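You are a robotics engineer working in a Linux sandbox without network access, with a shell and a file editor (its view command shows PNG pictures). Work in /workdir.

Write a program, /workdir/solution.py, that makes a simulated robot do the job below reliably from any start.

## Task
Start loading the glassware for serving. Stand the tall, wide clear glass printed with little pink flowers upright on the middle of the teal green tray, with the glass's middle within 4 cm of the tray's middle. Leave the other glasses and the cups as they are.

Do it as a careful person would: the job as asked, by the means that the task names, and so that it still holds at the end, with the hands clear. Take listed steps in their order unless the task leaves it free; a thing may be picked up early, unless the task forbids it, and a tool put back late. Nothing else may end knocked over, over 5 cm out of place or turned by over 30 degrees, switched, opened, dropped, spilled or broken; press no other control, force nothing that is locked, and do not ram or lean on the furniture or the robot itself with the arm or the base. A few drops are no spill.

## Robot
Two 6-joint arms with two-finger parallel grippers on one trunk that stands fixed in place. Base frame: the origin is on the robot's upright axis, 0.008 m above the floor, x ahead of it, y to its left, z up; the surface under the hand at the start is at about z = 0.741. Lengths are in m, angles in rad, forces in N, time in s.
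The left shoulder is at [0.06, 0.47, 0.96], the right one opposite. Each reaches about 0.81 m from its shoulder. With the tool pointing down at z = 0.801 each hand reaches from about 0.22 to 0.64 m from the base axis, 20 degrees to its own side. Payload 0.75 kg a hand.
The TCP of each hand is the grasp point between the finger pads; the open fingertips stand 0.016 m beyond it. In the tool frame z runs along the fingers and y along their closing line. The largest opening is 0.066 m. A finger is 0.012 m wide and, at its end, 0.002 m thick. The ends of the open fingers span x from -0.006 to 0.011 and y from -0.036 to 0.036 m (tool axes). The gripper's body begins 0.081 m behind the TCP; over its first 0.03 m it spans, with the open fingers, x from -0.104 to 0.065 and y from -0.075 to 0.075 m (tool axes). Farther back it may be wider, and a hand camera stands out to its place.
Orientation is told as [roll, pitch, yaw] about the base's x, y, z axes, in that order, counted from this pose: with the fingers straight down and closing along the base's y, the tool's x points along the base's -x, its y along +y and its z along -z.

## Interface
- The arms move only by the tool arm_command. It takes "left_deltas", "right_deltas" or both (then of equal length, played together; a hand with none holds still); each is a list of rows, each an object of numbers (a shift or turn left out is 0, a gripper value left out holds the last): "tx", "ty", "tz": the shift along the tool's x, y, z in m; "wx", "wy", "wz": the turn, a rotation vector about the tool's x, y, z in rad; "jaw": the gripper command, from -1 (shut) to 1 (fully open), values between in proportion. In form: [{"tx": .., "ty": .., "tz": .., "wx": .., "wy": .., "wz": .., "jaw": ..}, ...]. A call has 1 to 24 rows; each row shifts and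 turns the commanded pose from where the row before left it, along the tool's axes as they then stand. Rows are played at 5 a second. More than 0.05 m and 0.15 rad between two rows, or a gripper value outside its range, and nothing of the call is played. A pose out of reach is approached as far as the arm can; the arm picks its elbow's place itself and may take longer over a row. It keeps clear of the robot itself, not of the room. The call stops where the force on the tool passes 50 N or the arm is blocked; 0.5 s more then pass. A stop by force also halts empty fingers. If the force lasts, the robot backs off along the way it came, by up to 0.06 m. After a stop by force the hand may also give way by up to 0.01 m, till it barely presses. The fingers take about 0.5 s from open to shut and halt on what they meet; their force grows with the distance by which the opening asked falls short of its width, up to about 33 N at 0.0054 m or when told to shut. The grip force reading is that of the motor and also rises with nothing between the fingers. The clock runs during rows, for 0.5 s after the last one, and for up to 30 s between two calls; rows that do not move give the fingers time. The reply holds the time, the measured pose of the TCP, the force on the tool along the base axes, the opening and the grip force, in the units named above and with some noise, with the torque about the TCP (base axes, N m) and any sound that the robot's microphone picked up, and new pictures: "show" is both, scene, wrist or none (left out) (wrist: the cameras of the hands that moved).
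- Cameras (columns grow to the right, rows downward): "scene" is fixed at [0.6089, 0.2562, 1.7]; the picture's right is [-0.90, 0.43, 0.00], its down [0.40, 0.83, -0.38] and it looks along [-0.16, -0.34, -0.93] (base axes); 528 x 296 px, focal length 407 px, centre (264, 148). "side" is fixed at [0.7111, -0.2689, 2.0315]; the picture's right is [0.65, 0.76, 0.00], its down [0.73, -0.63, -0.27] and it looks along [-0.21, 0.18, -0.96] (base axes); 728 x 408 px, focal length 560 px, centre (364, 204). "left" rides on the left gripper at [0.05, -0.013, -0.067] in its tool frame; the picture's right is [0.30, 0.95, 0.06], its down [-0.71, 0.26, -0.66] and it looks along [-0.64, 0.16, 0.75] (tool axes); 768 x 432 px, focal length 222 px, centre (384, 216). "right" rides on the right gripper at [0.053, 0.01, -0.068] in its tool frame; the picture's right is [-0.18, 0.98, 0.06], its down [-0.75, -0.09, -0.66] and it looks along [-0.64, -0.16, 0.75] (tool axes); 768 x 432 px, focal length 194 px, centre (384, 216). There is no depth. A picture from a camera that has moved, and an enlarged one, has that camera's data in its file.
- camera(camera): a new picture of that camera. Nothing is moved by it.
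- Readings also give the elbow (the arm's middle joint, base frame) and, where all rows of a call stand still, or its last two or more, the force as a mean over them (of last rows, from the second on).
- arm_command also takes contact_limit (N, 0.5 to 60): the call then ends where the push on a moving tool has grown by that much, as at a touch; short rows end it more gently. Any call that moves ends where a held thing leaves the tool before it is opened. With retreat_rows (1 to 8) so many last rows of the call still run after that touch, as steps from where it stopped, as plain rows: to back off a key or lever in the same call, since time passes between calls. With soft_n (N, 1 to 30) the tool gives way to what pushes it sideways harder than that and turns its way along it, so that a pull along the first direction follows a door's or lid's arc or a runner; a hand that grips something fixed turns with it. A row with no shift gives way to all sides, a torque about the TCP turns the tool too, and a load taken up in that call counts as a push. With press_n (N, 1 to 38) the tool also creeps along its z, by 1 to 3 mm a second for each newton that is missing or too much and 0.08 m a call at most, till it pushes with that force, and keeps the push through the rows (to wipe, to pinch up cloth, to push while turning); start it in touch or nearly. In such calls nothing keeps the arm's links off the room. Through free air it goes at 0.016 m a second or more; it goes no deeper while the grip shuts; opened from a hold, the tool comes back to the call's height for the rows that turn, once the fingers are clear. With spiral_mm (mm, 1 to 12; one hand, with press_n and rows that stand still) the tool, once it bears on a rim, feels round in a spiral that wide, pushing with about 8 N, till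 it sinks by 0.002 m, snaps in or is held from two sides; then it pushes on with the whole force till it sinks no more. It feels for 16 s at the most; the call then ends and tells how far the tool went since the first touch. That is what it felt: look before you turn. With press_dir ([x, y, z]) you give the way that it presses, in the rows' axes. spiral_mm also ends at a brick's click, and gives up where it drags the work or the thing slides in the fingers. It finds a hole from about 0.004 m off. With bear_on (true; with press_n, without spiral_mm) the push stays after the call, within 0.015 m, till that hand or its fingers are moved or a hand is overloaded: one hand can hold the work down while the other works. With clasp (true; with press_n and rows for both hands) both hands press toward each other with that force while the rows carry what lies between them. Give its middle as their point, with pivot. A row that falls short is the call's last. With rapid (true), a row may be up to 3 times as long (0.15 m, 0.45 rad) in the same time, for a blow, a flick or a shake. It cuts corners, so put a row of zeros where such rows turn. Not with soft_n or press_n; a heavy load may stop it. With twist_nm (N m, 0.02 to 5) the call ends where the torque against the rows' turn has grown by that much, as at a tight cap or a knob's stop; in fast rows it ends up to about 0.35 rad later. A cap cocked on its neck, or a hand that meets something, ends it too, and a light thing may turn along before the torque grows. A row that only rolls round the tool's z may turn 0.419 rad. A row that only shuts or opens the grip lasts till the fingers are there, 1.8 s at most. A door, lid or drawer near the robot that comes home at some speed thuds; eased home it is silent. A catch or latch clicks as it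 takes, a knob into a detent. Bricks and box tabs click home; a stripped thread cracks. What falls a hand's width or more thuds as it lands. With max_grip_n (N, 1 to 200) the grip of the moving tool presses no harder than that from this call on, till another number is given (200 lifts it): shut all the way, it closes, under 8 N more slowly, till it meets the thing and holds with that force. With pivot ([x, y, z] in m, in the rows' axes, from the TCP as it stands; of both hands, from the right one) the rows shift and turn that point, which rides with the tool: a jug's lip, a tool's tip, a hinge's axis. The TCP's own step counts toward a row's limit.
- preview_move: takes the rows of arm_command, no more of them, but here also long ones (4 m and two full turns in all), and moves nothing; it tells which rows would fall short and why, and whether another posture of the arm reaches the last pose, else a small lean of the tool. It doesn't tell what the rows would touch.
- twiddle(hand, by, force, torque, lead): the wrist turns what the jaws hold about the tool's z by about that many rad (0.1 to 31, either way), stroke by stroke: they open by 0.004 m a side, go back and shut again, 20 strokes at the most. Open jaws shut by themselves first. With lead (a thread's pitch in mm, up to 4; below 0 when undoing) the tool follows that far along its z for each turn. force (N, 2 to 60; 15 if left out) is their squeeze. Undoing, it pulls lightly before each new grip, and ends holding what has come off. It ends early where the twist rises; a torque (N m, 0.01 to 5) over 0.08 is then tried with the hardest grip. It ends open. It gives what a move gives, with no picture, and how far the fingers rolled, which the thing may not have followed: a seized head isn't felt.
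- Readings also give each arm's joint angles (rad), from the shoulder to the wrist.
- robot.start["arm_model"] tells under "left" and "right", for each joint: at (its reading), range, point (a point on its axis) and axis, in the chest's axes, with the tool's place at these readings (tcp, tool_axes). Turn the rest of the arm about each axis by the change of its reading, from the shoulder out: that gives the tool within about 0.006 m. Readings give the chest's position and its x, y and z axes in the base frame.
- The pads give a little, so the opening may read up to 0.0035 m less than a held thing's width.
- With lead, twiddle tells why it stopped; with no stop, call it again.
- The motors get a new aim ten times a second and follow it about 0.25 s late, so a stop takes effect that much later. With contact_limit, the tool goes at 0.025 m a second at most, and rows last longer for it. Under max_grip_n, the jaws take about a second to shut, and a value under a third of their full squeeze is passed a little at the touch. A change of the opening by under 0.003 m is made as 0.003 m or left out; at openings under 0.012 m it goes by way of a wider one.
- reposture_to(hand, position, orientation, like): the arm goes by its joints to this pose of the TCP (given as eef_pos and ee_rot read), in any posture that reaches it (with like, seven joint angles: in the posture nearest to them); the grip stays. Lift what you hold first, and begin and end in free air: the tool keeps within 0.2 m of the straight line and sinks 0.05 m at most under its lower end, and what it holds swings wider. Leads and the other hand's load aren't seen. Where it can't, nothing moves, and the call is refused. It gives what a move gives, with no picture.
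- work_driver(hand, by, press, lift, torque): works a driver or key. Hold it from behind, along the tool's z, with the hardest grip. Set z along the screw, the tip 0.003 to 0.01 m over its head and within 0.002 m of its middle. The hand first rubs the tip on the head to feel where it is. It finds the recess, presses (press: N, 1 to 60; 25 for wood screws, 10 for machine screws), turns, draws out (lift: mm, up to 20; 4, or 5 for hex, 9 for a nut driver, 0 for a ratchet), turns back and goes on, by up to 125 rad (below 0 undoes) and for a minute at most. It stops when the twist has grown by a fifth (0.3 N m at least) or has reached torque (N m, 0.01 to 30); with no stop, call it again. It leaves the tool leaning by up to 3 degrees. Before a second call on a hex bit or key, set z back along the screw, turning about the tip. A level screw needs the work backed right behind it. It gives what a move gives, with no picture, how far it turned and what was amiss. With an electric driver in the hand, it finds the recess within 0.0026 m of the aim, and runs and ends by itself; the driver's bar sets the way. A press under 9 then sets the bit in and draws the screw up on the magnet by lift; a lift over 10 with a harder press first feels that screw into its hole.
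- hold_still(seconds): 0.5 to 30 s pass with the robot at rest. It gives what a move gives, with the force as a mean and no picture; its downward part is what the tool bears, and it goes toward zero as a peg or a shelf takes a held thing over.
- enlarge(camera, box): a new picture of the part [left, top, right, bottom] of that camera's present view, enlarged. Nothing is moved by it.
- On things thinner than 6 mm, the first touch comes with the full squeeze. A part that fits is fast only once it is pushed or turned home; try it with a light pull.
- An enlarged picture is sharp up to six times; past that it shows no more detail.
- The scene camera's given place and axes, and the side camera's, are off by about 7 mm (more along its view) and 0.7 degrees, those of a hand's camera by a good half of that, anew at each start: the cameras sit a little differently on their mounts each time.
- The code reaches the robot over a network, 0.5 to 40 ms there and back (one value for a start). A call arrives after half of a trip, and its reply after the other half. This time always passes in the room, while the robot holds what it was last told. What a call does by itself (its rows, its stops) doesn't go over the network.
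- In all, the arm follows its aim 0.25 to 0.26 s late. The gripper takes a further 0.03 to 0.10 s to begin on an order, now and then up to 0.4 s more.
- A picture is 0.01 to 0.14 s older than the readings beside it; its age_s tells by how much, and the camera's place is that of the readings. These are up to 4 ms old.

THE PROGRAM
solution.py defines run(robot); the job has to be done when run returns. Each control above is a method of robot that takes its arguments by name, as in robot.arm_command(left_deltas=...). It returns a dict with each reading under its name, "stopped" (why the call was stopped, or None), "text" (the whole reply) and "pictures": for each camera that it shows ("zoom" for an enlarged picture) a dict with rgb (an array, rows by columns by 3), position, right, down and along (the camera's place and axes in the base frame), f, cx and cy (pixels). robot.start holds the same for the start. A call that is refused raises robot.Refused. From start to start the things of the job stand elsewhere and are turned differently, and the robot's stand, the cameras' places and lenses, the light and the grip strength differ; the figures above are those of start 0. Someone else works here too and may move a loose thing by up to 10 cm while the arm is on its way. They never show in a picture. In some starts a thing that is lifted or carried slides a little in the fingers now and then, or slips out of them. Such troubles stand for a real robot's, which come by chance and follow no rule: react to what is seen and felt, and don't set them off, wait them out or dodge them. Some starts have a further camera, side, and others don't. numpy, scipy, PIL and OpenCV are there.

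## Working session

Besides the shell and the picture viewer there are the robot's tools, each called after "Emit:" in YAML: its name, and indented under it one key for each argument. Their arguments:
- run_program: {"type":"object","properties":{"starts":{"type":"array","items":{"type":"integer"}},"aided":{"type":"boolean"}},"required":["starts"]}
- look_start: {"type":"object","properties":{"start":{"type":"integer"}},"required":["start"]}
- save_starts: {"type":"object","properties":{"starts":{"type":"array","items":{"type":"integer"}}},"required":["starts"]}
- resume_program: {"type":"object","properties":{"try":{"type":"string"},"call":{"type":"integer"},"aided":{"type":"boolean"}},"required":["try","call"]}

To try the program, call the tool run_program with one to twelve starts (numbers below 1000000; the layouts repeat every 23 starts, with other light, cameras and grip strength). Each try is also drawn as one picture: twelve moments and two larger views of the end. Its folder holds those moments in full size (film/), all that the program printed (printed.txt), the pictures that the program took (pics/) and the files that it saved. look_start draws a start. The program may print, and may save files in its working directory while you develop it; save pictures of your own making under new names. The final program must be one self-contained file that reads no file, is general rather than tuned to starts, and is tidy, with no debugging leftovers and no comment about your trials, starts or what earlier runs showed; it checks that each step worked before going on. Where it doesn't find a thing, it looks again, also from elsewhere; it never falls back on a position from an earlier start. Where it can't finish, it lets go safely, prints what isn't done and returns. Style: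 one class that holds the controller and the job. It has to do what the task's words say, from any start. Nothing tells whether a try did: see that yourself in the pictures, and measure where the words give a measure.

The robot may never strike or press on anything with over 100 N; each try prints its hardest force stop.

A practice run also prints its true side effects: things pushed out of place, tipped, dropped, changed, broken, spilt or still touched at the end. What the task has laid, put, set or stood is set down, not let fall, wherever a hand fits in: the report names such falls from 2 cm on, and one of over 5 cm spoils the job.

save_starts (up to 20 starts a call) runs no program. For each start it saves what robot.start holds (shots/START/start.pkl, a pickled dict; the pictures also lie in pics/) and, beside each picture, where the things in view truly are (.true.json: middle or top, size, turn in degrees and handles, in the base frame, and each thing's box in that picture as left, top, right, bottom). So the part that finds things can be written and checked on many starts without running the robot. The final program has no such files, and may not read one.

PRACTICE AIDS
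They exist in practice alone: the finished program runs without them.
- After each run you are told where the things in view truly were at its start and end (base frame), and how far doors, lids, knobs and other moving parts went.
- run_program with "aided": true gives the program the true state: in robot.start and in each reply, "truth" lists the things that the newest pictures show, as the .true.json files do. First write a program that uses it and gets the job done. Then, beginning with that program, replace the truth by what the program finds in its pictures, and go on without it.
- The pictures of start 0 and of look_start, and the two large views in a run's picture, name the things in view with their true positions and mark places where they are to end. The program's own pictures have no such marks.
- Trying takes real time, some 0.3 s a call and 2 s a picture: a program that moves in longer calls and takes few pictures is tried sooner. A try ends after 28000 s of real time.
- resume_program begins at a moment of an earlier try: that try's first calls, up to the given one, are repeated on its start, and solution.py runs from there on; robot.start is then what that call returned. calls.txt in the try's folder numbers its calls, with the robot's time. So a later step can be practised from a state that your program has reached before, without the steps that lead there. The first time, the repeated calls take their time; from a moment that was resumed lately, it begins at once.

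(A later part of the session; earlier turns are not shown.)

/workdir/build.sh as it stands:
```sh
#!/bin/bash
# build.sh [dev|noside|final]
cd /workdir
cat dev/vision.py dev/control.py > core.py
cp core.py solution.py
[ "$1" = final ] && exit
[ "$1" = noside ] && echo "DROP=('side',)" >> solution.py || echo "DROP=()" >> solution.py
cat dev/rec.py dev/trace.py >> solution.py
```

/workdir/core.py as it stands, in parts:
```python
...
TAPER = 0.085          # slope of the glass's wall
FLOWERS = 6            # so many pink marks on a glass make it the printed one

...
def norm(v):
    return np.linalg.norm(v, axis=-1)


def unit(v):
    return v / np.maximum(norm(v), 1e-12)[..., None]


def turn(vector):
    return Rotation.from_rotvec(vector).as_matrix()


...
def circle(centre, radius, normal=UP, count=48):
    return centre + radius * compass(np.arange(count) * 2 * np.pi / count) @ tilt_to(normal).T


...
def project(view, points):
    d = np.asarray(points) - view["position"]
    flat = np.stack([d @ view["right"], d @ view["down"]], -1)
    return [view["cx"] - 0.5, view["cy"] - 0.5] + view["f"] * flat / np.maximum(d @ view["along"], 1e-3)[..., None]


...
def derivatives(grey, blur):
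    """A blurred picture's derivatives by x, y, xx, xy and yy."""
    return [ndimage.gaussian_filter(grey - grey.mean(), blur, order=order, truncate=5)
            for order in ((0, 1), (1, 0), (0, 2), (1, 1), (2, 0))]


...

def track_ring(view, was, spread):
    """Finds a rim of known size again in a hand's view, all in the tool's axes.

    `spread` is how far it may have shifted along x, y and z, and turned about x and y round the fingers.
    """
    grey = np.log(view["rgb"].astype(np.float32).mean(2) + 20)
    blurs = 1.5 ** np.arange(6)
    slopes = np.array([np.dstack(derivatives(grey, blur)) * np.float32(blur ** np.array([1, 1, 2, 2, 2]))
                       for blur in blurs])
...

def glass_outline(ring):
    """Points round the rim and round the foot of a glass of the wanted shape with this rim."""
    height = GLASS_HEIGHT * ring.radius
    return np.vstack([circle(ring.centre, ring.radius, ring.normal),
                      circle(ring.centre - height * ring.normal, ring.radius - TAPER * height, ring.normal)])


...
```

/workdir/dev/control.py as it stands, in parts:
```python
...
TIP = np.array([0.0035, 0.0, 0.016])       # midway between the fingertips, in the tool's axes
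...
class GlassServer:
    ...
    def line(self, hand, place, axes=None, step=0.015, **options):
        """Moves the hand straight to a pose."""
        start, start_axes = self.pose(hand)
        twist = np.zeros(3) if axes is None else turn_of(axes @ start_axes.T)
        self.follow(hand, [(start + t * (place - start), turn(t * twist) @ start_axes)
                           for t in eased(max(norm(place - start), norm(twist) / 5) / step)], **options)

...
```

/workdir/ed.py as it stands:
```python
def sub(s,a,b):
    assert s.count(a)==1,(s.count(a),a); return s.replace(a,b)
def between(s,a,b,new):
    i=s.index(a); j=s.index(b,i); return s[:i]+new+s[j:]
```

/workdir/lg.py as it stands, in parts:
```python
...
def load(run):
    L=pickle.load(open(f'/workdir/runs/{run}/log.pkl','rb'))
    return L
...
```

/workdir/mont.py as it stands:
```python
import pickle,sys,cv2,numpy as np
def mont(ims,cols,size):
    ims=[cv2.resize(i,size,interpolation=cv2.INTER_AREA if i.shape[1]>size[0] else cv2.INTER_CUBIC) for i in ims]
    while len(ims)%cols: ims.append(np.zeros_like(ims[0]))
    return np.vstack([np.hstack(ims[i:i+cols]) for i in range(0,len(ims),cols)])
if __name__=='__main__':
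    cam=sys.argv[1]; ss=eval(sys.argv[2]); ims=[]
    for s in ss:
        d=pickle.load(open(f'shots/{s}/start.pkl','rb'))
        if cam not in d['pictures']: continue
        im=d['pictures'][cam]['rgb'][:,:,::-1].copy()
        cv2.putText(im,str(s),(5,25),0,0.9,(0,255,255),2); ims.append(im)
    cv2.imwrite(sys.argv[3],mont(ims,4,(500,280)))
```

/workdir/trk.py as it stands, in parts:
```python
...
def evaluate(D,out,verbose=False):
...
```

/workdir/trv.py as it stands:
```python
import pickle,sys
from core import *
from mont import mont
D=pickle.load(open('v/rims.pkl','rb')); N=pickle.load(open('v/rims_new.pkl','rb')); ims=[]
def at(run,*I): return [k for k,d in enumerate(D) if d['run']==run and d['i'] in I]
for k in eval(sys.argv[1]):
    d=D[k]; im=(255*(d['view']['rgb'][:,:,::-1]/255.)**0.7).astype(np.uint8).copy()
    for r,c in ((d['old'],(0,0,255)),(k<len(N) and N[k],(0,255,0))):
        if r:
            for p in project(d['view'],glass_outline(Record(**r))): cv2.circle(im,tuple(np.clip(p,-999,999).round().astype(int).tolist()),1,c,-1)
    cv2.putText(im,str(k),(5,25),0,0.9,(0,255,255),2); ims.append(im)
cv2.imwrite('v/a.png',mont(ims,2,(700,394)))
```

View /workdir/v/a.png

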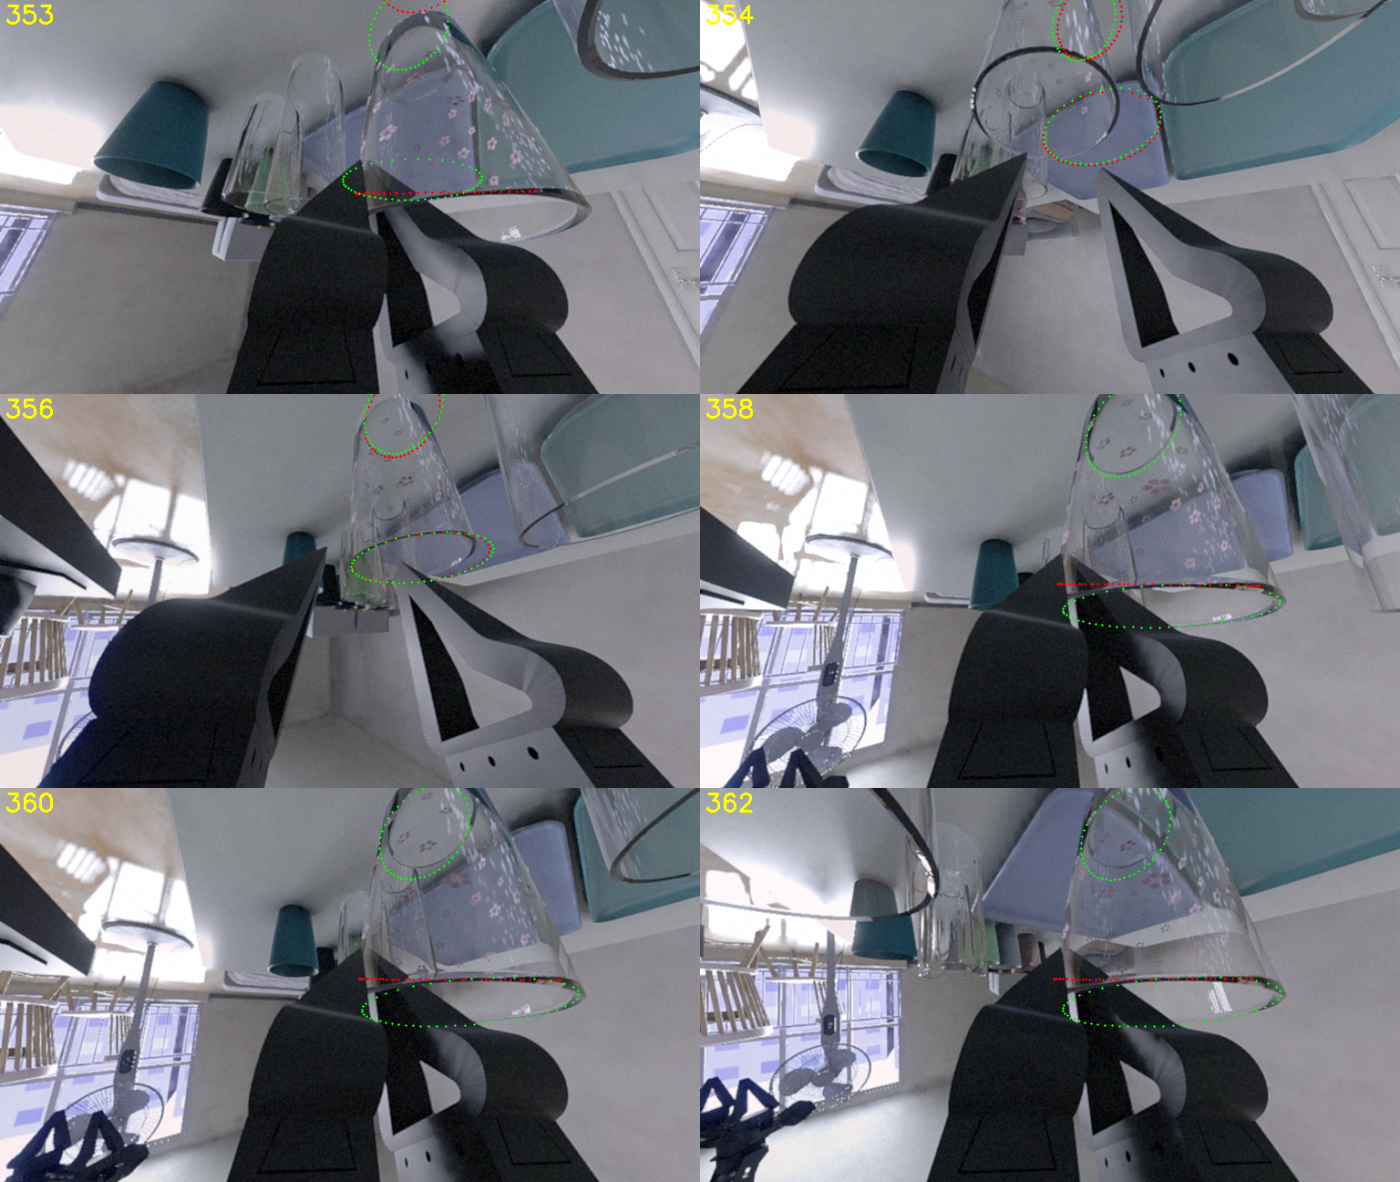

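```bash
cd /workdir && cat runs/016_start41/notes.txt | cut -c1-200 | head -70; cat runs/016_start18/notes.txt | cut -c1-200 | head -30
```

```text
[6] survey [ 0.488 -0.032  0.886] r 0.0439 way [ 0.216  0.211 -0.   ] [('side', 1.0, 1.0, 10), ('scene', 1.0, 1.0, 24)] | true [0.492, -0.035, 0.824] tilt 0 ([0.756, 0.893], 0.044)
[6] plan left 1 [ 30. -40.  -5.] {'depth': 36, 'gap': 13, 'room': 5, 'spare': -12}
[10] glass_moved 0
[10] app tcp [410 -36 981] op 0.04 c [  0  32 113] d 0.0437 n [4 5] cov 0 err [-6  6 -1] | true [0.492, -0.035, 0.824] tilt 0
[12] rim tcp [430 -39 947] op 0.04 c [-6 42 69] d [-4  3  0] n [4 7] cov 0.59 err [-3  8  0] | true [0.492, -0.035, 0.824] tilt 0
[14] rim tcp [446 -48 918] op 0.04 c [-5 41 34] d [-1  0  0] n [4 6] cov 0.49 err [-2  7  1] | true [0.492, -0.035, 0.824] tilt 0
[18] rim tcp [466 -62 878] op 0.0039 c [-1 42  7] d [ 3  0 19] n [20 -1] cov 0.47 err  | true [0.498, -0.035, 0.827] tilt 7
[20] tray_shift [0 0 0]
[20] route mid [2 2 0] lift 47
[21] rim tcp [466 -62 878] op 0.0039 c [ 0 42  8] d [0 0 1] n [20 -3] cov 0.4 err  | true [0.498, -0.035, 0.827] tilt 7
[23] rim tcp [466 -60 915] op 0.0036 c [-2 43 14] d [-2  1  6] n [22 -3] cov 0.39 err  | true [0.499, -0.033, 0.863] tilt 6
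[23] carry RAISED the glass has slid toward the fingertips and needs a new grip
[36] set_down done [467 -64 877] 42.7 [ 6 -2 -5]
[39] let_go done [428 -27 989] 48.7 
[44] survey [ 0.487 -0.032  0.886] r 0.0439 way [ 0.217  0.211 -0.   ] [('side', 1.0, 1.0, 9), ('scene', 1.0, 1.0, 23)] | true [0.49, -0.036, 0.824] tilt 0 ([0.756, 0.893], 0.044)
[44] plan left 1 [ 30. -40.  -5.] {'depth': 36, 'gap': 13, 'room': 6, 'spare': -12}
[48] glass_moved 0
[48] app tcp [413 -33 982] op 0.0393 c [  1  28 113] d 0.0437 n [5 6] cov 0 err [-5  7 -2] | true [0.49, -0.036, 0.824] tilt 0
[50] rim tcp [430 -39 947] op 0.0393 c [ 3 35 72] d [ 4 -3  2] n [4 5] cov 0.11 err [48 32 -6] | true [0.433, -0.061, 0.824] tilt 0
[52] let_go done [ 393   -2 1053] 66.7 
[57] survey [ 0.416 -0.063  0.886] r 0.0439 way [ 0.287  0.243 -0.   ] [('side', 1.0, 1.0, 14), ('scene', 1.0, 1.0, 24)] | true [0.42, -0.067, 0.824] tilt 0 ([0.756, 0.893], 0.044)
[57] plan left 1 [ 35. -56.   2.] {'depth': 36, 'gap': 33, 'room': 53, 'spare': 3}
[61] glass_moved 0
[61] app tcp [340 -36 976] op 0.0393 c [ 0 36 95] d 0.0438 n [1 1] cov 0 err [-15  13   8] | true [0.42, -0.067, 0.824] tilt 0
[63] rim tcp [344 -44 953] op 0.0393 c [ 1 43 69] d [ 2  3 -1] n [2 1] cov 0.36 err [-12  16   9] | true [0.42, -0.067, 0.824] tilt 0
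[65] rim tcp [358 -52 924] op 0.0393 c [-6 44 42] d [-1  4  6] n [2 3] cov 0.37 err [-7 16  5] | true [0.42, -0.067, 0.824] tilt 0
[69] rim tcp [382 -79 885] op 0.0034 c [ 3 41  8] d [ 7 -1 18] n [13 -8] cov 0.46 err  | true [0.423, -0.062, 0.829] tilt 9
[71] tray_shift [0 0 0]
[71] route mid [  8 -38   0] lift 47
[72] rim tcp [382 -79 885] op 0.0034 c [ 3 42  9] d [0 0 1] n [13 -8] cov 0.46 err  | true [0.423, -0.062, 0.829] tilt 8
[74] rim tcp [382 -76 922] op 0.0034 c [ 3 42  9] d [-1  0  0] n [14 -8] cov 0.49 err  | true [0.424, -0.056, 0.867] tilt 8
[76] rim tcp [382 -80 933] op 0.0034 c [ 3 44  9] d [0 1 0] n [13 -7] cov 0.43 err  | true [0.425, -0.062, 0.877] tilt 8
[78] rim tcp [446 -24 926] op 0.0034 c [ 0 42 14] d [-3 -1  5] n [ 4 -1] cov 0.45 err  | true [0.489, -0.019, 0.871] tilt 17
[80] rim tcp [519  37 930] op 0.0034 c [ 2 41 10] d [ 2 -1 -4] n [4 2] cov 0.53 err  | true [0.56, 0.039, 0.872] tilt 17
[82] rim tcp [590 112 926] op 0.0034 c [ 2 43 11] d [0 1 1] n [4 3] cov 0.46 err  | true [0.63, 0.112, 0.865] tilt 16
[84] rim tcp [646 188 927] op 0.0034 c [-1 40 14] d [-3 -2  3] n [4 2] cov 0.43 err  | true [0.686, 0.187, 0.863] tilt 15
[86] tray_shift [0 0 0]
[88] rim tcp [646 192 924] op 0.0034 c [-2 43 17] d [-1  1  3] n [4 1] cov 0.4 err  | true [0.685, 0.191, 0.86] tilt 14
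[88] carry done [646 192 924] 106.4 [291 242  42]
[95] set_down done [649 192 895] 113.0 [298 242  15]
[98] let_go done [597 252 987] 118.9 
[103] survey [0.684 0.184 0.887] r 0.0442 way [ 0.019 -0.005 -0.   ] [('side', 1.0, 0.98, 7), ('scene', 1.0, 1.0, 28)] | true [0.688, 0.18, 0.829] tilt 0 ([0.76, 0.897], 0.044)
[6] survey [ 0.488 -0.039  0.887] r 0.0441 way [ 0.215  0.213 -0.   ] [('side', 1.0, 1.0, 21), ('scene', 0.78, 1.0, 23)] | true [0.492, -0.035, 0.824] tilt 0 ([0.756, 0.893], 0.044)
[6] plan left 1 [ 30. -50.  -5.] {'depth': 24, 'gap': 12, 'room': 13, 'spare': -11}
[10] glass_moved 0
[10] app tcp [418 -32 982] op 0.04 c [  6  37 108] d 0.0439 n [3 5] cov 0 err [-5  5 -1] | true [0.492, -0.035, 0.824] tilt 0
[12] rim tcp [430 -31 939] op 0.04 c [-9 45 61] d [-2  4 -1] n [3 5] cov 0.64 err [-1  7  1] | true [0.492, -0.035, 0.824] tilt 0
[14] rim tcp [449 -42 926] op 0.04 c [ 2 39 38] d [-3  0 -1] n [2 5] cov 0.61 err [0 6 3] | true [0.492, -0.035, 0.824] tilt 0
[16] rim tcp [457 -52 898] op 0.04 c [ 0 42  8] d [2 0 0] n [3 5] cov 0.56 err [0 7 3] | true [0.492, -0.035, 0.824] tilt 0
[19] rim tcp [460 -58 890] op 0.0048 c [ 1 42 -3] d [-1 -1 -1] n [4 5] cov 0.35 err [-2  6  3] | true [0.493, -0.036, 0.825] tilt 0
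[21] tray_shift [0 0 0]
[21] route mid [2 2 0] lift 47
[22] rim tcp [460 -58 890] op 0.0048 c [ 0 42 -3] d [0 0 0] n [4 5] cov 0.34 err [-2  6  3] | true [0.493, -0.036, 0.825] tilt 0
[24] rim tcp [460 -56 927] op 0.0048 c [ 0 41 -4] d [ 0 -1 -2] n [4 5] cov 0.36 err  | true [0.493, -0.033, 0.862] tilt 1
[26] rim tcp [459 -58 934] op 0.0048 c [ 0 42 -4] d [ 0 -1  0] n [4 5] cov 0.36 err  | true [0.493, -0.034, 0.869] tilt 1
[28] rim tcp [528  12 939] op 0.0048 c [ 0 43 -4] d [-1  0  0] n [3 7] cov 0.34 err  | true [0.559, 0.034, 0.871] tilt 1
[30] rim tcp [598  91 941] op 0.0048 c [-1 44 -3] d [-1  2  1] n [2 6] cov 0.41 err  | true [0.628, 0.112, 0.87] tilt 2
[32] rim tcp [661 162 940] op 0.0048 c [-1 44 -3] d [ 0  1 -1] n [0 8] cov 0.37 err  | true [0.692, 0.18, 0.867] tilt 1
[34] tray_shift [0 0 0]
[36] rim tcp [661 162 935] op 0.0048 c [ 0 42 -5] d [ 1 -1 -2] n [1 8] cov 0.35 err  | true [0.693, 0.183, 0.863] tilt 2
[36] carry done [661 162 935] 45.4 [210 211  46]
[41] set_down done [663 164 904] 50.7 [214 212  15]
[44] let_go done [ 632  212 1014] 56.4 
[54] survey [0.69  0.179 0.885] r 0.0443 way [ 0.012 -0.005 -0.   ] [('scene', 0.78, 1.0, None), ('side', 1.0, 1.0, None)] | true [0.695, 0.18, 0.829] tilt 0 ([0.76, 0.897], 0.044)
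```

```bash
cd /workdir && cat > tilts.py <<'E'
import glob,re,sys
rows=[]
for f in sorted(glob.glob('runs/*/notes.txt')):
    if len(sys.argv)>1 and f[5:8]<sys.argv[1]: continue
    cur=None
    for l in open(f):
        m=re.search(r'plan (\w+) (-?1) \[\s*(-?\d+)\.\s+(-?\d+)\.\s+(-?\d+)\.\] (.*)',l)
        if m: cur=dict(run=f[5:-10],hand=m[1],side=m[2],lean=int(m[3]),**eval(m[6]),t=[],op=[]); rows.append(cur)
        m=re.search(r'rim tcp .* op ([\d.]+) .*tilt (\d+)',l)
        if m and cur and float(m[1])<0.015: cur['t'].append(int(m[2])); cur['op'].append(round(1e3*float(m[1]),1))
for r in sorted(rows,key=lambda r:(r['lean'],r.get('depth',0))):
    if r['t']: print(r['run'],r['hand'][0],r['side'],'lean',r['lean'],'d',r.get('depth'),'gap',r.get('gap'),'room',r.get('room'),'sp',r.get('spare'),r['t'],r['op'][0],r['op'][-1])
E
python3 tilts.py
```

```text
Traceback (most recent call last):
  File "/workdir/tilts.py", line 8, in <module>
    if m: cur=dict(run=f[5:-10],hand=m[1],side=m[2],lean=int(m[3]),**eval(m[6]),t=[],op=[]); rows.append(cur)
                                                                     ~~~~^^^^^^
  File "<string>", line 1
    clear 0.016 short 0.00 [ 0.387 -0.098  0.877] [0.638 0.086 0.745]
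          ^^^^^
SyntaxError: invalid syntax
```

```bash
cd /workdir && sed -i 's/\\\] (\.\*)/\\] (\\{.*)/' tilts.py && python3 tilts.py
```

```text
008_start3 l 1 lean 0 d None gap 32 room 135 sp 182 [1, 1, 2] 3.4 3.4
009_start10 l -1 lean 0 d None gap 42 room 139 sp 173 [1, 4, 2] 3.2 2.4
011_start15 l -1 lean 0 d 36 gap 29 room 195 sp 200 [0, 0, 1, 1, 1, 1, 2, 2, 2, 2, 2, 2, 2, 2] 3.5 3.5
011_start26 l -1 lean 0 d 36 gap 32 room 151 sp 181 [1, 1, 1, 1, 1, 1, 1, 1, 2, 2, 3, 3] 2.7 2.7
011_start13 l -1 lean 5 d 36 gap 28 room 198 sp 185 [1, 1, 1, 1, 1, 1, 1, 1, 2, 0, 2, 2, 2, 2, 2, 2, 2, 2, 3] 3.4 3.4
009_start17 l 1 lean 10 d None gap 37 room 147 sp 13 [2, 4, 5] 3.2 2.9
010_start17 l 1 lean 10 d 36 gap 29 room 145 sp 9 [0, 0, 1, 0, 1, 1] 3.6 3.6
010_start4 l -1 lean 10 d 36 gap 19 room 11 sp 5 [0, 0, 1, 1, 0, 1, 2] 3.6 3.6
016_start1 l 1 lean 10 d 36 gap 35 room 32 sp -12 [1, 1, 1, 1] 3.7 3.7
016_start1 l 1 lean 10 d 36 gap 48 room 29 sp -8 [1, 1, 1, 3, 4, 4, 4, 8, 4, 4] 3.6 2.4
009_start1 l 1 lean 15 d None gap 24 room 30 sp 5 [1, 4] 2.4 2.4
009_start4 l -1 lean 15 d None gap 27 room 23 sp 17 [1, 3, 2] 3.4 2.3
009_start7 l 1 lean 15 d None gap 28 room 25 sp 15 [1, 2, 2] 4.2 4.2
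009_start9 l 1 lean 15 d None gap 28 room 29 sp -2 [2, 1, 3] 3.8 2.8
011_start21 l -1 lean 15 d 30 gap 13 room 6 sp -4 [0, 0] 3.9 3.9
011_start21 l -1 lean 15 d 30 gap 16 room 5 sp -4 [0, 0] 4.2 4.2
011_start21 l -1 lean 15 d 30 gap 16 room 6 sp -4 [0, 0, 0, 0, 0, 0, 0, 3] 4.2 4.2
011_start21 l -1 lean 15 d 30 gap 16 room 7 sp -3 [2, 2] 3.9 3.9
011_start21 l -1 lean 15 d 30 gap 13 room 12 sp -5 [3, 3, 3, 3, 3, 3, 3, 3, 3, 3, 3, 3, 3] 3.1 3.1
011_start21 l -1 lean 15 d 30 gap 14 room 13 sp -4 [0, 0, 0, 0, 0, 0, 0, 0, 4] 3.4 3.1
016_start21 l -1 lean 15 d 30 gap 13 room 6 sp -4 [0, 0, 4] 4.2 3.9
016_start21 l -1 lean 15 d 30 gap 15 room 9 sp -4 [2, 2, 2, 2, 2, 2, 4, 2, 1, 2] 4.2 4.2
010_start1 l 1 lean 15 d 36 gap 16 room 27 sp 1 [0, 0, 2] 3.7 2.4
010_start1 l 1 lean 15 d 36 gap 31 room 27 sp 0 [1, 1, 1, 1, 1, 0, 1, 1, 2] 4.3 4.3
010_start2 l 1 lean 15 d 36 gap 11 room 20 sp -14 [1, 1, 1, 2, 1, 1, 6] 2.9 2.8
010_start8 l 1 lean 15 d 36 gap 18 room 19 sp 12 [3, 3, 2, 2, 2, 3, 3] 4.2 3.8
011_start11 l 1 lean 15 d 36 gap 40 room 33 sp -20 [0, 0, 2, 2, 1, 1, 7, 4] 3.8 3.4
011_start14 l 1 lean 15 d 36 gap 55 room 62 sp -16 [1, 1, 2, 2, 2, 2, 1, 4, 4, 5] 4.7 4.4
011_start27 l -1 lean 15 d 36 gap 18 room 21 sp 12 [0, 0, 2, 2, 1, 1, 2, 2, 2, 2, 2, 2, 2, 2] 5.8 4.3
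016_start1 l 1 lean 15 d 36 gap 16 room 27 sp 1 [1, 1, 2] 3.1 2.9
009_start2 l 1 lean 20 d None gap 19 room 35 sp 0 [2, 3, 3] 3.1 3.1
009_start2 l 1 lean 20 d None gap 34 room 112 sp -2 [5, 3] 4.1 4.0
009_start8 l 1 lean 20 d None gap 21 room 21 sp 28 [4, 2, 38] 3.0 2.3
016_start44 l -1 lean 20 d 30 gap 16 room 6 sp -4 [6, 6, 6, 5, 14, 15, 19, 19, 39] 3.4 3.4
011_start16 l 1 lean 20 d 36 gap 20 room 32 sp 9 [1, 1, 1, 1, 1, 1, 1, 2, 2, 2, 2, 3, 3, 3, 3, 3, 2] 5.1 5.1
011_start20 l 1 lean 20 d 36 gap 11 room 26 sp 0 [0, 0, 1, 1, 0, 0, 0, 0, 0, 0, 2, 3, 3, 3, 3, 3, 3, 3] 4.0 4.0
011_start22 l -1 lean 20 d 36 gap 14 room 19 sp 7 [0, 0, 0, 0, 0, 0, 0, 1, 0, 1, 2, 2, 2] 4.9 4.6
009_start6 l 1 lean 25 d None gap 17 room 31 sp 13 [1, 2, 4] 3.7 3.4
011_start19 l -1 lean 25 d 36 gap 17 room 7 sp 6 [2, 2] 3.6 3.6
011_start19 l -1 lean 25 d 36 gap 16 room 7 sp 6 [0, 0, 0, 0, 0, 0, 0, 1, 1, 1, 1, 1, 1, 1, 1, 1, 2, 4, 4] 3.7 3.1
016_start19 l -1 lean 25 d 36 gap 17 room 7 sp 6 [2, 2, 2, 2, 2, 2, 3, 3, 6, 6] 3.4 3.1
008_start0 l 1 lean 30 d None gap 12 room 17 sp -1 [1, 1, 1] 5.0 5.0
009_start12 l 1 lean 30 d None gap 12 room 15 sp -3 [1, 1, 1] 4.9 4.9
009_start5 l 1 lean 30 d None gap 14 room 54 sp -7 [2, 1, 7] 3.5 2.6
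016_start18 l 1 lean 30 d 24 gap 12 room 13 sp -11 [0, 0, 1, 1, 1, 2, 1, 2] 4.8 4.8
010_start5 l 1 lean 30 d 36 gap 14 room 49 sp -21 [0, 0, 5, 5, 4, 3, 5] 5.4 5.4
011_start18 l 1 lean 30 d 36 gap 26 room 26 sp -11 [1, 1, 3, 3, 3] 5.6 3.0
011_start18 l 1 lean 30 d 36 gap 28 room 23 sp -11 [0, 0, 0, 0, 0, 0, 1, 1] 5.9 5.9
016_start41 l 1 lean 30 d 36 gap 13 room 5 sp -12 [7, 7, 6] 3.9 3.6
009_start18 l 1 lean 35 d None gap 12 room 29 sp 3 [1, 1, 4] 4.4 4.1
016_start41 l 1 lean 35 d 36 gap 33 room 53 sp 3 [9, 8, 8, 8, 17, 17, 16, 15, 14] 3.4 3.4
```

```bash
cd /workdir && for r in 011_start18 010_start5 016_start44 016_start19; do echo == $r; grep -E "plan|app|rim" runs/$r/notes.txt | cut -c1-170 | head -9; done; cat calls.py | head -30; python3 calls.py runs/016_start41 2>/dev/null | sed -n 10,20p | cut -c1-200
```

```text
== 011_start18
[6] plan left 1 [ 30. -50.  -5.] {'depth': 24, 'gap': 12, 'room': 13, 'spare': -11}
[10] app tcp [417 -33 983] op 0.04 c [  8  39 109] d 0.0439 n [3 5] cov 0 err [-5  6 -1] | true [0.492, -0.035, 0.824] tilt 0
[12] rim tcp [431 -30 944] op 0.04 c [-18  26  96] d [-14 -13  30] n [14  6] cov 0.37 err [75  6 -7] | true [0.434, -0.062, 0.824] tilt 0
[19] plan left 1 [ 30. -55.   1.] {'depth': 36, 'gap': 26, 'room': 26, 'spare': -11}
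[23] app tcp [355 -50 981] op 0.04 c [  4  40 109] d 0.0438 n [4 4] cov 0 err [-4  6  0] | true [0.434, -0.062, 0.824] tilt 0
[25] rim tcp [374 -51 949] op 0.04 c [-5 42 69] d [-4  3 -1] n [4 5] cov 0.83 err [0 6 3] | true [0.434, -0.062, 0.824] tilt 0
[27] rim tcp [389 -63 919] op 0.04 c [-4 39 33] d [0 0 0] n [4 5] cov 0.73 err [0 6 3] | true [0.434, -0.062, 0.824] tilt 0
[29] rim tcp [400 -79 888] op 0.04 c [-1 41 -4] d [ 1 -1 -1] n [5 4] cov 0.72 err [-1  6  4] | true [0.434, -0.062, 0.824] tilt 0
[31] rim tcp [401 -84 881] op 0.04 c [ -1  43 -12] d [1 0 0] n [5 4] cov 0.67 err [-2  7  3] | true [0.434, -0.062, 0.824] tilt 0
== 010_start5
[10] plan left 1 [ 30. -53.  -5.] {'depth': 36, 'gap': 14, 'room': 49, 'spare': -21}
[15] app tcp [370 -16 992] op 0.04 c [  3  33 114] d 0.0457 n [-1  1] cov 0 err [-3 -1  2] | true [0.436, -0.028, 0.819] tilt 0
[17] rim tcp [372 -27 945] op 0.04 c [-5 42 70] d [0 0 1] n [-1  1] cov 0.73 err [-2 -3  1] | true [0.436, -0.028, 0.819] tilt 0
[19] rim tcp [388 -42 917] op 0.04 c [-3 42 35] d [-1  1 -1] n [-1  1] cov 0.77 err [-1 -2  2] | true [0.436, -0.028, 0.819] tilt 0
[21] rim tcp [401 -56 884] op 0.04 c [-3 44 -4] d [ 0  1 -1] n [0 0] cov 0.77 err [-1 -1  3] | true [0.436, -0.028, 0.819] tilt 0
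[23] rim tcp [401 -59 877] op 0.04 c [ -3  46 -12] d [ 1 -1  0] n [0 0] cov 0.75 err [-2 -1  3] | true [0.436, -0.028, 0.819] tilt 0
[25] rim tcp [402 -60 877] op 0.0054 c [ -1  44 -13] d [ 2 -2 -1] n [0 0] cov 0.62 err [ 0 -1  3] | true [0.433, -0.029, 0.819] tilt 0
[28] rim tcp [402 -60 877] op 0.0054 c [ -1  44 -13] d [0 0 0] n [0 0] cov 0.6 err [ 0 -1  3] | true [0.433, -0.029, 0.819] tilt 0
[30] rim tcp [402 -57 917] op 0.0054 c [  2  44 -11] d [4 0 2] n [2 7] cov 0.7 err  | true [0.429, -0.029, 0.855] tilt 5
== 016_start44
[7] plan left -1 [ 20. -28.  13.] {'depth': 30, 'gap': 16, 'room': 6, 'spare': -4}
[12] app tcp [407 -29 874] op 0.0399 c [  5 -41 104] d 0.0394 n [1 1] cov 0 err [ 4 10  0] | true [0.409, -0.093, 0.714] tilt 0
[14] rim tcp [409 -38 832] op 0.0399 c [ -3 -34  65] d [ 0 -1  1] n [1 1] cov 0.71 err [ 4 10 -1] | true [0.409, -0.093, 0.714] tilt 0
[16] rim tcp [421 -48 804] op 0.0399 c [  0 -34  33] d [-2 -1  0] n [0 1] cov 0.66 err [5 8 0] | true [0.409, -0.093, 0.714] tilt 0
[18] rim tcp [432 -51 772] op 0.0399 c [ -1 -39  -1] d [ 0  0 -1] n [1 1] cov 0.62 err [5 7 1] | true [0.409, -0.093, 0.714] tilt 0
[20] rim tcp [434 -55 765] op 0.0399 c [  1 -38  -9] d [0 0 0] n [1 1] cov 0.58 err [5 7 1] | true [0.409, -0.093, 0.714] tilt 0
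[22] rim tcp [435 -54 764] op 0.0034 c [ -1 -38   3] d [-2  0 12] n [16 -6] cov 0.38 err  | true [0.413, -0.097, 0.717] tilt 6
[25] rim tcp [435 -54 764] op 0.0034 c [ -2 -38   4] d [0 0 0] n [16 -5] cov 0.38 err  | true [0.413, -0.097, 0.717] tilt 6
[27] rim tcp [434 -52 800] op 0.0034 c [ -2 -37   6] d [0 1 3] n [16 -9] cov 0.41 err  | true [0.411, -0.095, 0.753] tilt 6
== 016_start19
[8] plan left -1 [ 25. -60.  46.] {'depth': 36, 'gap': 17, 'room': 7, 'spare': 6}
[13] app tcp [410 -31 976] op 0.0399 c [  1 -47 114] d 0.0441 n [-2  1] cov 0 err [-2  0 -3] | true [0.383, -0.096, 0.809] tilt 0
[15] rim tcp [406 -49 934] op 0.0399 c [  0 -40  68] d [0 1 0] n [-1 -1] cov 0.58 err [-1 -2 -1] | true [0.383, -0.096, 0.809] tilt 0
[17] rim tcp [410 -62 902] op 0.0399 c [ -3 -40  33] d [0 0 0] n [-2 -1] cov 0.55 err [-2 -1  0] | true [0.383, -0.096, 0.809] tilt 0
[19] rim tcp [418 -76 869] op 0.0399 c [ -1 -41  -3] d [0 1 0] n [-2  0] cov 0.47 err [-1  0 -1] | true [0.383, -0.096, 0.809] tilt 0
[22] rim tcp [420 -78 859] op 0.0034 c [ -5 -41 -15] d [-2  1 -2] n [-2  3] cov 0.39 err  | true [0.385, -0.096, 0.81] tilt 2
[25] rim tcp [420 -78 859] op 0.0034 c [ -5 -41 -15] d [0 2 0] n [-1  3] cov 0.38 err  | true [0.385, -0.096, 0.81] tilt 2
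[27] rim tcp [418 -77 898] op 0.0034 c [ -4 -41 -15] d [1 1 1] n [-1  1] cov 0.36 err  | true [0.383, -0.094, 0.848] tilt 2
[29] rim tcp [420 -79 908] op 0.0034 c [ -4 -41 -15] d [0 1 0] n [-2  2] cov 0.37 err  | true [0.385, -0.096, 0.859] tilt 2
import sys,lg,numpy as np
np.set_printoptions(precision=3,suppress=True,linewidth=200)
L=lg.load(sys.argv[1]); h=sys.argv[3] if len(sys.argv)>3 else 'left'
for i in eval(sys.argv[2]):
    n,kw,r=L[i]
    if n!='arm_command': continue
    rows=kw.get(h+'_deltas')
    if rows is None: print(i,'other hand'); continue
    tot=np.array([[x.get(k,0) for k in('tx','ty','tz','wx','wy','wz')] for x in rows]).sum(0)
    t=[l for l in r['text'].split('\n') if not l.startswith(('left_','right_','time','chest','truth'))]
    print(i,len(rows),tot,np.array(r[h+'_eef_pos']),np.array(r[h+'_joint angles']),' '.join(t)[:260])
```

```bash
cd /workdir && cp dev/vision.py dev/vision_v3.py && cp dev/control.py dev/control_v3.py && python3 - <<'E'
from ed import *
s=open('dev/vision.py').read()
s=between(s,'def track_ring(view, was, spread):','def glass_outline',
'''def rim_gauge(view):
    """A function that tells, for rings given as points, how much of each lies on a dark line as wide as a rim."""
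    grey = np.log(view["rgb"].astype(np.float32).mean(2) + 20)
    blurs = 1.5 ** np.arange(6)
    slopes = np.array([np.dstack(derivatives(grey, blur)) * np.float32(blur ** np.array([1, 1, 2, 2, 2]))
                       for blur in blurs])
    slopes[:, [0, -1]] = slopes[:, :, [0, -1]] = 0

    def cover(rings, slack):
        image = project(view, rings)
        u, v = unit(np.roll(image, -1, 1) - np.roll(image, 1, 1)).transpose(2, 0, 1)
        du, dv = (project(view, rings + WALL * unit(rings - rings.mean(1, keepdims=True))) - image).transpose(2, 0, 1)
        width = np.hypot(du * v - dv * u, slack * view["f"] / norm(rings - view["position"]))
        col, row = np.clip(np.rint(image), 0, np.array(grey.shape[::-1]) - 1).astype(int).transpose(2, 0, 1)
        gx, gy, gxx, gxy, gyy = slopes[np.searchsorted(1.22 * blurs[:-1], width), row, col].transpose(2, 0, 1)
        darkness = gxx * v * v - 2 * gxy * u * v + gyy * u * u - np.abs(gx * v - gy * u)
        return np.tanh(np.maximum(darkness, 0) / 0.08).mean(1)

    return cover


def track_ring(view, was, spread, count=6000):
    """Finds a rim of known size again in a hand's view, all in the tool's axes.

    `spread` is how far it may have shifted along x, y and z, and turned about x and y round the fingers.
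    """
    cover, dice = rim_gauge(view), np.random.default_rng(0)
    pivot = was.centre * [1, 0, 1]
    outline = circle(was.centre - pivot, was.radius, was.normal)
    guesses = dice.normal(size=(count, 5)) * spread * dice.uniform(0.3, 1.4, (count, 1))
    for jitter in np.geomspace(0.0014, 0.0003, 6):
        turns = turn(np.c_[guesses[:, 3:], np.zeros(len(guesses))])
        rings = pivot + guesses[:, None, :3] + outline @ turns.transpose(0, 2, 1)
        centres, normals = rings.mean(1), turns @ was.normal
        # Seen edge-on, both halves of a ring would count the same line.
        eye_height = np.abs(((view["position"] - centres) * normals).sum(1))
        covers = cover(rings, 1.2 * jitter + 0.0003) * np.minimum(0.5 + eye_height / 0.03, 1)
        best = np.argsort(0.004 * norm(guesses / spread) ** 2 - covers)[:50]
        guesses = guesses[best].repeat(30, 0) + dice.normal(size=(1500, 5)) * [1, 0.7, 1, 9, 12] * jitter
    return Record(centre=centres[best[0]], normal=normals[best[0]], radius=was.radius, cover=covers[best[0]])


''')
s=sub(s,"FLOWERS = 6 ","WALL = 0.0015          # thickness of the glass's wall\nFLOWERS = 6 ")
open('dev/vision.py','w').write(s)
E
./build.sh dev
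cat > trk4.py <<'E'
from core import *
import sys,trk
P=dict(first=(0.004,0.003,0.002,0.06,0.07),near=(0.002,0.001,0.002,0.02,0.03),held=(0.008,0.0015,0.015,0.04,0.15),snap=1,ks=None)
def job(ch):
    P.update(ch); out=[]; T=[]
    for k,d in enumerate(D):
        if not d['pinched']: out.append(N[k]); continue
        e=Record(**out[-1]); v=d['view']
        if not D[k-1]['pinched']:
            s=np.sign(e.centre[1]); e.centre=e.centre*[1,0,1]+[0,s*(e.radius-0.0015),0]
            if P['snap']: e.normal=unit(unit(e.normal*[1,0,1])+[0,s*TAPER,0])
            seat=r=track_ring(v,e,P['first']); T.append(f"{k} {d['run']} first {r.cover:.2f} {(1e3*(r.centre-e.centre)).round()} {np.degrees(r.normal-e.normal).round()} true {d['true'] and d['true']['tilt']}")
        else:
            r=track_ring(v,seat,P['near'])
            if r.cover<0.75*seat.cover:
                w=track_ring(v,seat,P['held'],20000)
                ok=r.cover<0.6*seat.cover and w.cover>max(0.3,1.5*r.cover) and seat.centre[2]-0.003<w.centre[2]<TIP[2]
                T.append(f"   {k}: seat {seat.cover:.2f} near {r.cover:.2f} wide {w.cover:.2f} {(1e3*(w.centre-seat.centre)).round()} {np.degrees(norm(w.normal-seat.normal)):.0f} z {1e3*w.centre[2]:.0f} {ok}")
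                if ok: seat=r=w
        out.append(vars(r))
    if not ch: pickle.dump(out,open('v/rims_new.pkl','wb'))
    print(ch,trk.evaluate(D,[r if d['pinched'] or r['cover']>0.25 else None for r,d in zip(out,D)]),'\n'+'\n'.join(T if not ch else [t for t in T if t[0]==' ']),flush=True)
if __name__=='__main__':
    import pickle,time
    from multiprocessing import Pool
    D=pickle.load(open('v/rims.pkl','rb')); N=pickle.load(open('v/rims_free.pkl','rb'))
    with Pool(2,maxtasksperchild=1) as pool: pool.map(job,eval(sys.argv[1]),1)
E
cp v/rims_new.pkl v/rims_free.pkl; time OMP_NUM_THREADS=1 python3 trk4.py "[{},dict(first=(0.004,0.003,0.002,0.04,0.05))]"
```

```text
{'first': (0.004, 0.003, 0.002, 0.04, 0.05)}  | rms [1.2 0.8 1.3] max [4. 3. 4.] at [167 157 292] | rms [9.5 8.3 2. ] max [43. 40.  7.] at [364 359 323] 
   6: seat 0.40 near 0.09 wide 0.46 [ 4. -1. 14.] 3 z -3 True
   58: seat 0.34 near 0.25 wide 0.38 [4. 0. 1.] 7 z -11 False
   59: seat 0.34 near 0.26 wide 0.38 [4. 1. 2.] 7 z -11 False
   60: seat 0.34 near 0.10 wide 0.50 [5. 2. 7.] 7 z -6 True
   145: seat 0.33 near 0.11 wide 0.42 [12. -0. 21.] 3 z 11 True
   280: seat 0.41 near 0.08 wide 0.43 [ 3.  3. 17.] 2 z -1 True
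{}  | rms [1.2 0.8 1.3] max [4. 3. 4.] at [167 157 292] | rms [10.1  8.4  2.2] max [44. 41.  9.] at [361 359 323] 
4 010_start1 first 0.39 [-1. -2. -1.] [-1.  1.  0.] true 0
   6: seat 0.39 near 0.08 wide 0.45 [ 3. -0. 15.] 2 z -3 True
11 010_start1 first 0.40 [-1.  2. -0.] [ 1. -1. -0.] true 1
24 010_start17 first 0.48 [-1.  1. -1.] [-1.  1.  0.] true 0
34 010_start2 first 0.39 [-2. -1. -3.] [ 0. -2. -0.] true 1
45 010_start4 first 0.44 [-3.  0. -0.] [ 1.  0. -0.] true 0
56 010_start5 first 0.38 [ 1. -2. -2.] [0. 1. 0.] true 0
   58: seat 0.38 near 0.23 wide 0.42 [4. 1. 2.] 7 z -11 False
   59: seat 0.38 near 0.25 wide 0.39 [4. 2. 3.] 6 z -10 False
   60: seat 0.38 near 0.10 wide 0.46 [5. 3. 7.] 6 z -6 True
68 010_start8 first 0.49 [-3.  1. -1.] [ 0. -2. -0.] true 3
79 011_start11 first 0.44 [-0. -0.  1.] [-1.  0.  0.] true 0
91 011_start13 first 0.44 [-2.  0.  0.] [-1.  1.  0.] true 1
104 011_start14 first 0.47 [-1.  0.  0.] [-1.  0.  0.] true 1
118 011_start15 first 0.48 [ 0.  0. -0.] [-1. -0.  0.] true 0
130 011_start16 first 0.42 [-1. -1. -0.] [-1.  0.  1.] true 1
143 011_start18 first 0.34 [-3.  1.  3.] [-1. -2.  1.] true 1
   145: seat 0.34 near 0.11 wide 0.42 [12. -0. 21.] 4 z 12 True
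150 011_start18 first 0.31 [ 0. -1.  2.] [ 1.  0. -1.] true 0
173 011_start19 first 0.40 [ 0.  6. -1.] [-5. -2.  3.] true 2
179 011_start19 first 0.46 [-2.  1.  1.] [ 3. -0. -1.] true 0
192 011_start20 first 0.46 [-1.  0.  0.] [ 1. -0. -0.] true 0
204 011_start21 first 0.45 [-1. -0.  0.] [ 0.  1. -0.] true 0
210 011_start21 first 0.43 [-3. -1.  0.] [ 2.  1. -1.] true 0
216 011_start21 first 0.46 [ 1. -0. -3.] [ 0.  1. -0.] true 0
223 011_start21 first 0.46 [-5. -0. -0.] [ 1.  3. -0.] true 2
229 011_start21 first 0.44 [-6.  1. -1.] [ 1.  4. -1.] true 3
235 011_start21 first 0.45 [-0.  0. -1.] [-1.  1.  0.] true 0
242 011_start22 first 0.42 [0. 0. 0.] [ 2.  1. -1.] true 0
254 011_start26 first 0.52 [ 2.  2. -2.] [-3.  1.  0.] true 1
265 011_start27 first 0.41 [1. 2. 0.] [ 1.  1. -0.] true 0
278 016_start1 first 0.41 [ 1. -1. -3.] [ 0.  0. -0.] true 1
   280: seat 0.41 near 0.10 wide 0.42 [ 4. -2. 13.] 3 z -5 True
286 016_start1 first 0.37 [-3.  2.  1.] [ 1. -0. -0.] true 1
294 016_start1 first 0.41 [-2. -2. -2.] [ 0. -2. -0.] true 1
307 016_start18 first 0.38 [-2. 12. -4.] [ 1. -1. -1.] true 0
318 016_start19 first 0.35 [-1. -1. -1.] [-7. -1.  4.] true 2
332 016_start21 first 0.46 [-3. -0.  0.] [ 1.  2. -0.] true 0
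339 016_start21 first 0.45 [-4.  1. -1.] [-1.  3.  0.] true 2
351 016_start41 first 0.20 [-6. -3. -3.] [-1. -3.  1.] true 7
357 016_start41 first 0.24 [-2.  4. -3.] [-0. -4. -0.] true 9
   360: seat 0.24 near 0.17 wide 0.35 [  1.   1. -40.] 4 z -4 False
370 016_start44 first 0.48 [-6.  2. -2.] [ 1.  6. -0.] true 6
real	1m27.359s
user	2m43.607s
sys	0m8.303s
```

```bash
cd /workdir && sed -i "s/        if not D\[k-1\]\['pinched'\]:/        if not D[k-1]['pinched']:\n            if d['run']>'016': e=Record(**d['exp'])/" trk4.py && OMP_NUM_THREADS=1 python3 trk4.py "[{},dict(first=(0.004,0.003,0.002,0.04,0.05))]" | grep -v " 01[01]_" && python3 trv.py "[351,353,357,362,318,370]"
```

```text
{'first': (0.004, 0.003, 0.002, 0.04, 0.05)}  | rms [1.2 0.8 1.3] max [4. 3. 4.] at [167 157 292] | rms [5.5 2.3 1.9] max [22. 12.  7.] at [364 378 365] 
   6: seat 0.40 near 0.09 wide 0.46 [ 4. -1. 14.] 3 z -3 True
   58: seat 0.34 near 0.25 wide 0.38 [4. 0. 1.] 7 z -11 False
   59: seat 0.34 near 0.26 wide 0.38 [4. 1. 2.] 7 z -11 False
   60: seat 0.34 near 0.10 wide 0.50 [5. 2. 7.] 7 z -6 True
   145: seat 0.33 near 0.11 wide 0.42 [12. -0. 21.] 3 z 11 True
   280: seat 0.40 near 0.08 wide 0.43 [ 3.  3. 17.] 2 z -1 True
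{}  | rms [1.2 0.8 1.3] max [4. 3. 4.] at [167 157 292] | rms [4.8 2.1 1.7] max [16. 12.  6.] at [378 378 378] 
   6: seat 0.39 near 0.08 wide 0.45 [ 3. -0. 15.] 2 z -3 True
   58: seat 0.38 near 0.23 wide 0.42 [4. 1. 2.] 7 z -11 False
   59: seat 0.38 near 0.25 wide 0.39 [4. 2. 3.] 6 z -10 False
   60: seat 0.38 near 0.10 wide 0.46 [5. 3. 7.] 6 z -6 True
   145: seat 0.34 near 0.11 wide 0.42 [12. -0. 21.] 4 z 12 True
278 016_start1 first 0.40 [ 0. -1. -2.] [ 0. -0. -0.] true 1
   280: seat 0.40 near 0.09 wide 0.42 [ 2.  3. 16.] 4 z -1 True
286 016_start1 first 0.39 [-3. -1.  1.] [-3.  0.  1.] true 1
294 016_start1 first 0.42 [-2. -1. -1.] [-1. -2.  0.] true 1
307 016_start18 first 0.46 [-2. -1.  0.] [-0.  1.  0.] true 0
318 016_start19 first 0.43 [-2.  1. -2.] [ 2.  2. -1.] true 2
332 016_start21 first 0.46 [-3.  0.  0.] [ 1.  2. -0.] true 0
339 016_start21 first 0.44 [-5.  1. -1.] [-0.  3. -0.] true 2
351 016_start41 first 0.32 [-2. -3. -3.] [ 5. -4. -3.] true 7
357 016_start41 first 0.35 [ 0. -2.  1.] [ 4. -3. -3.] true 9
370 016_start44 first 0.48 [-7.  2. -2.] [ 1.  6. -1.] true 6
```

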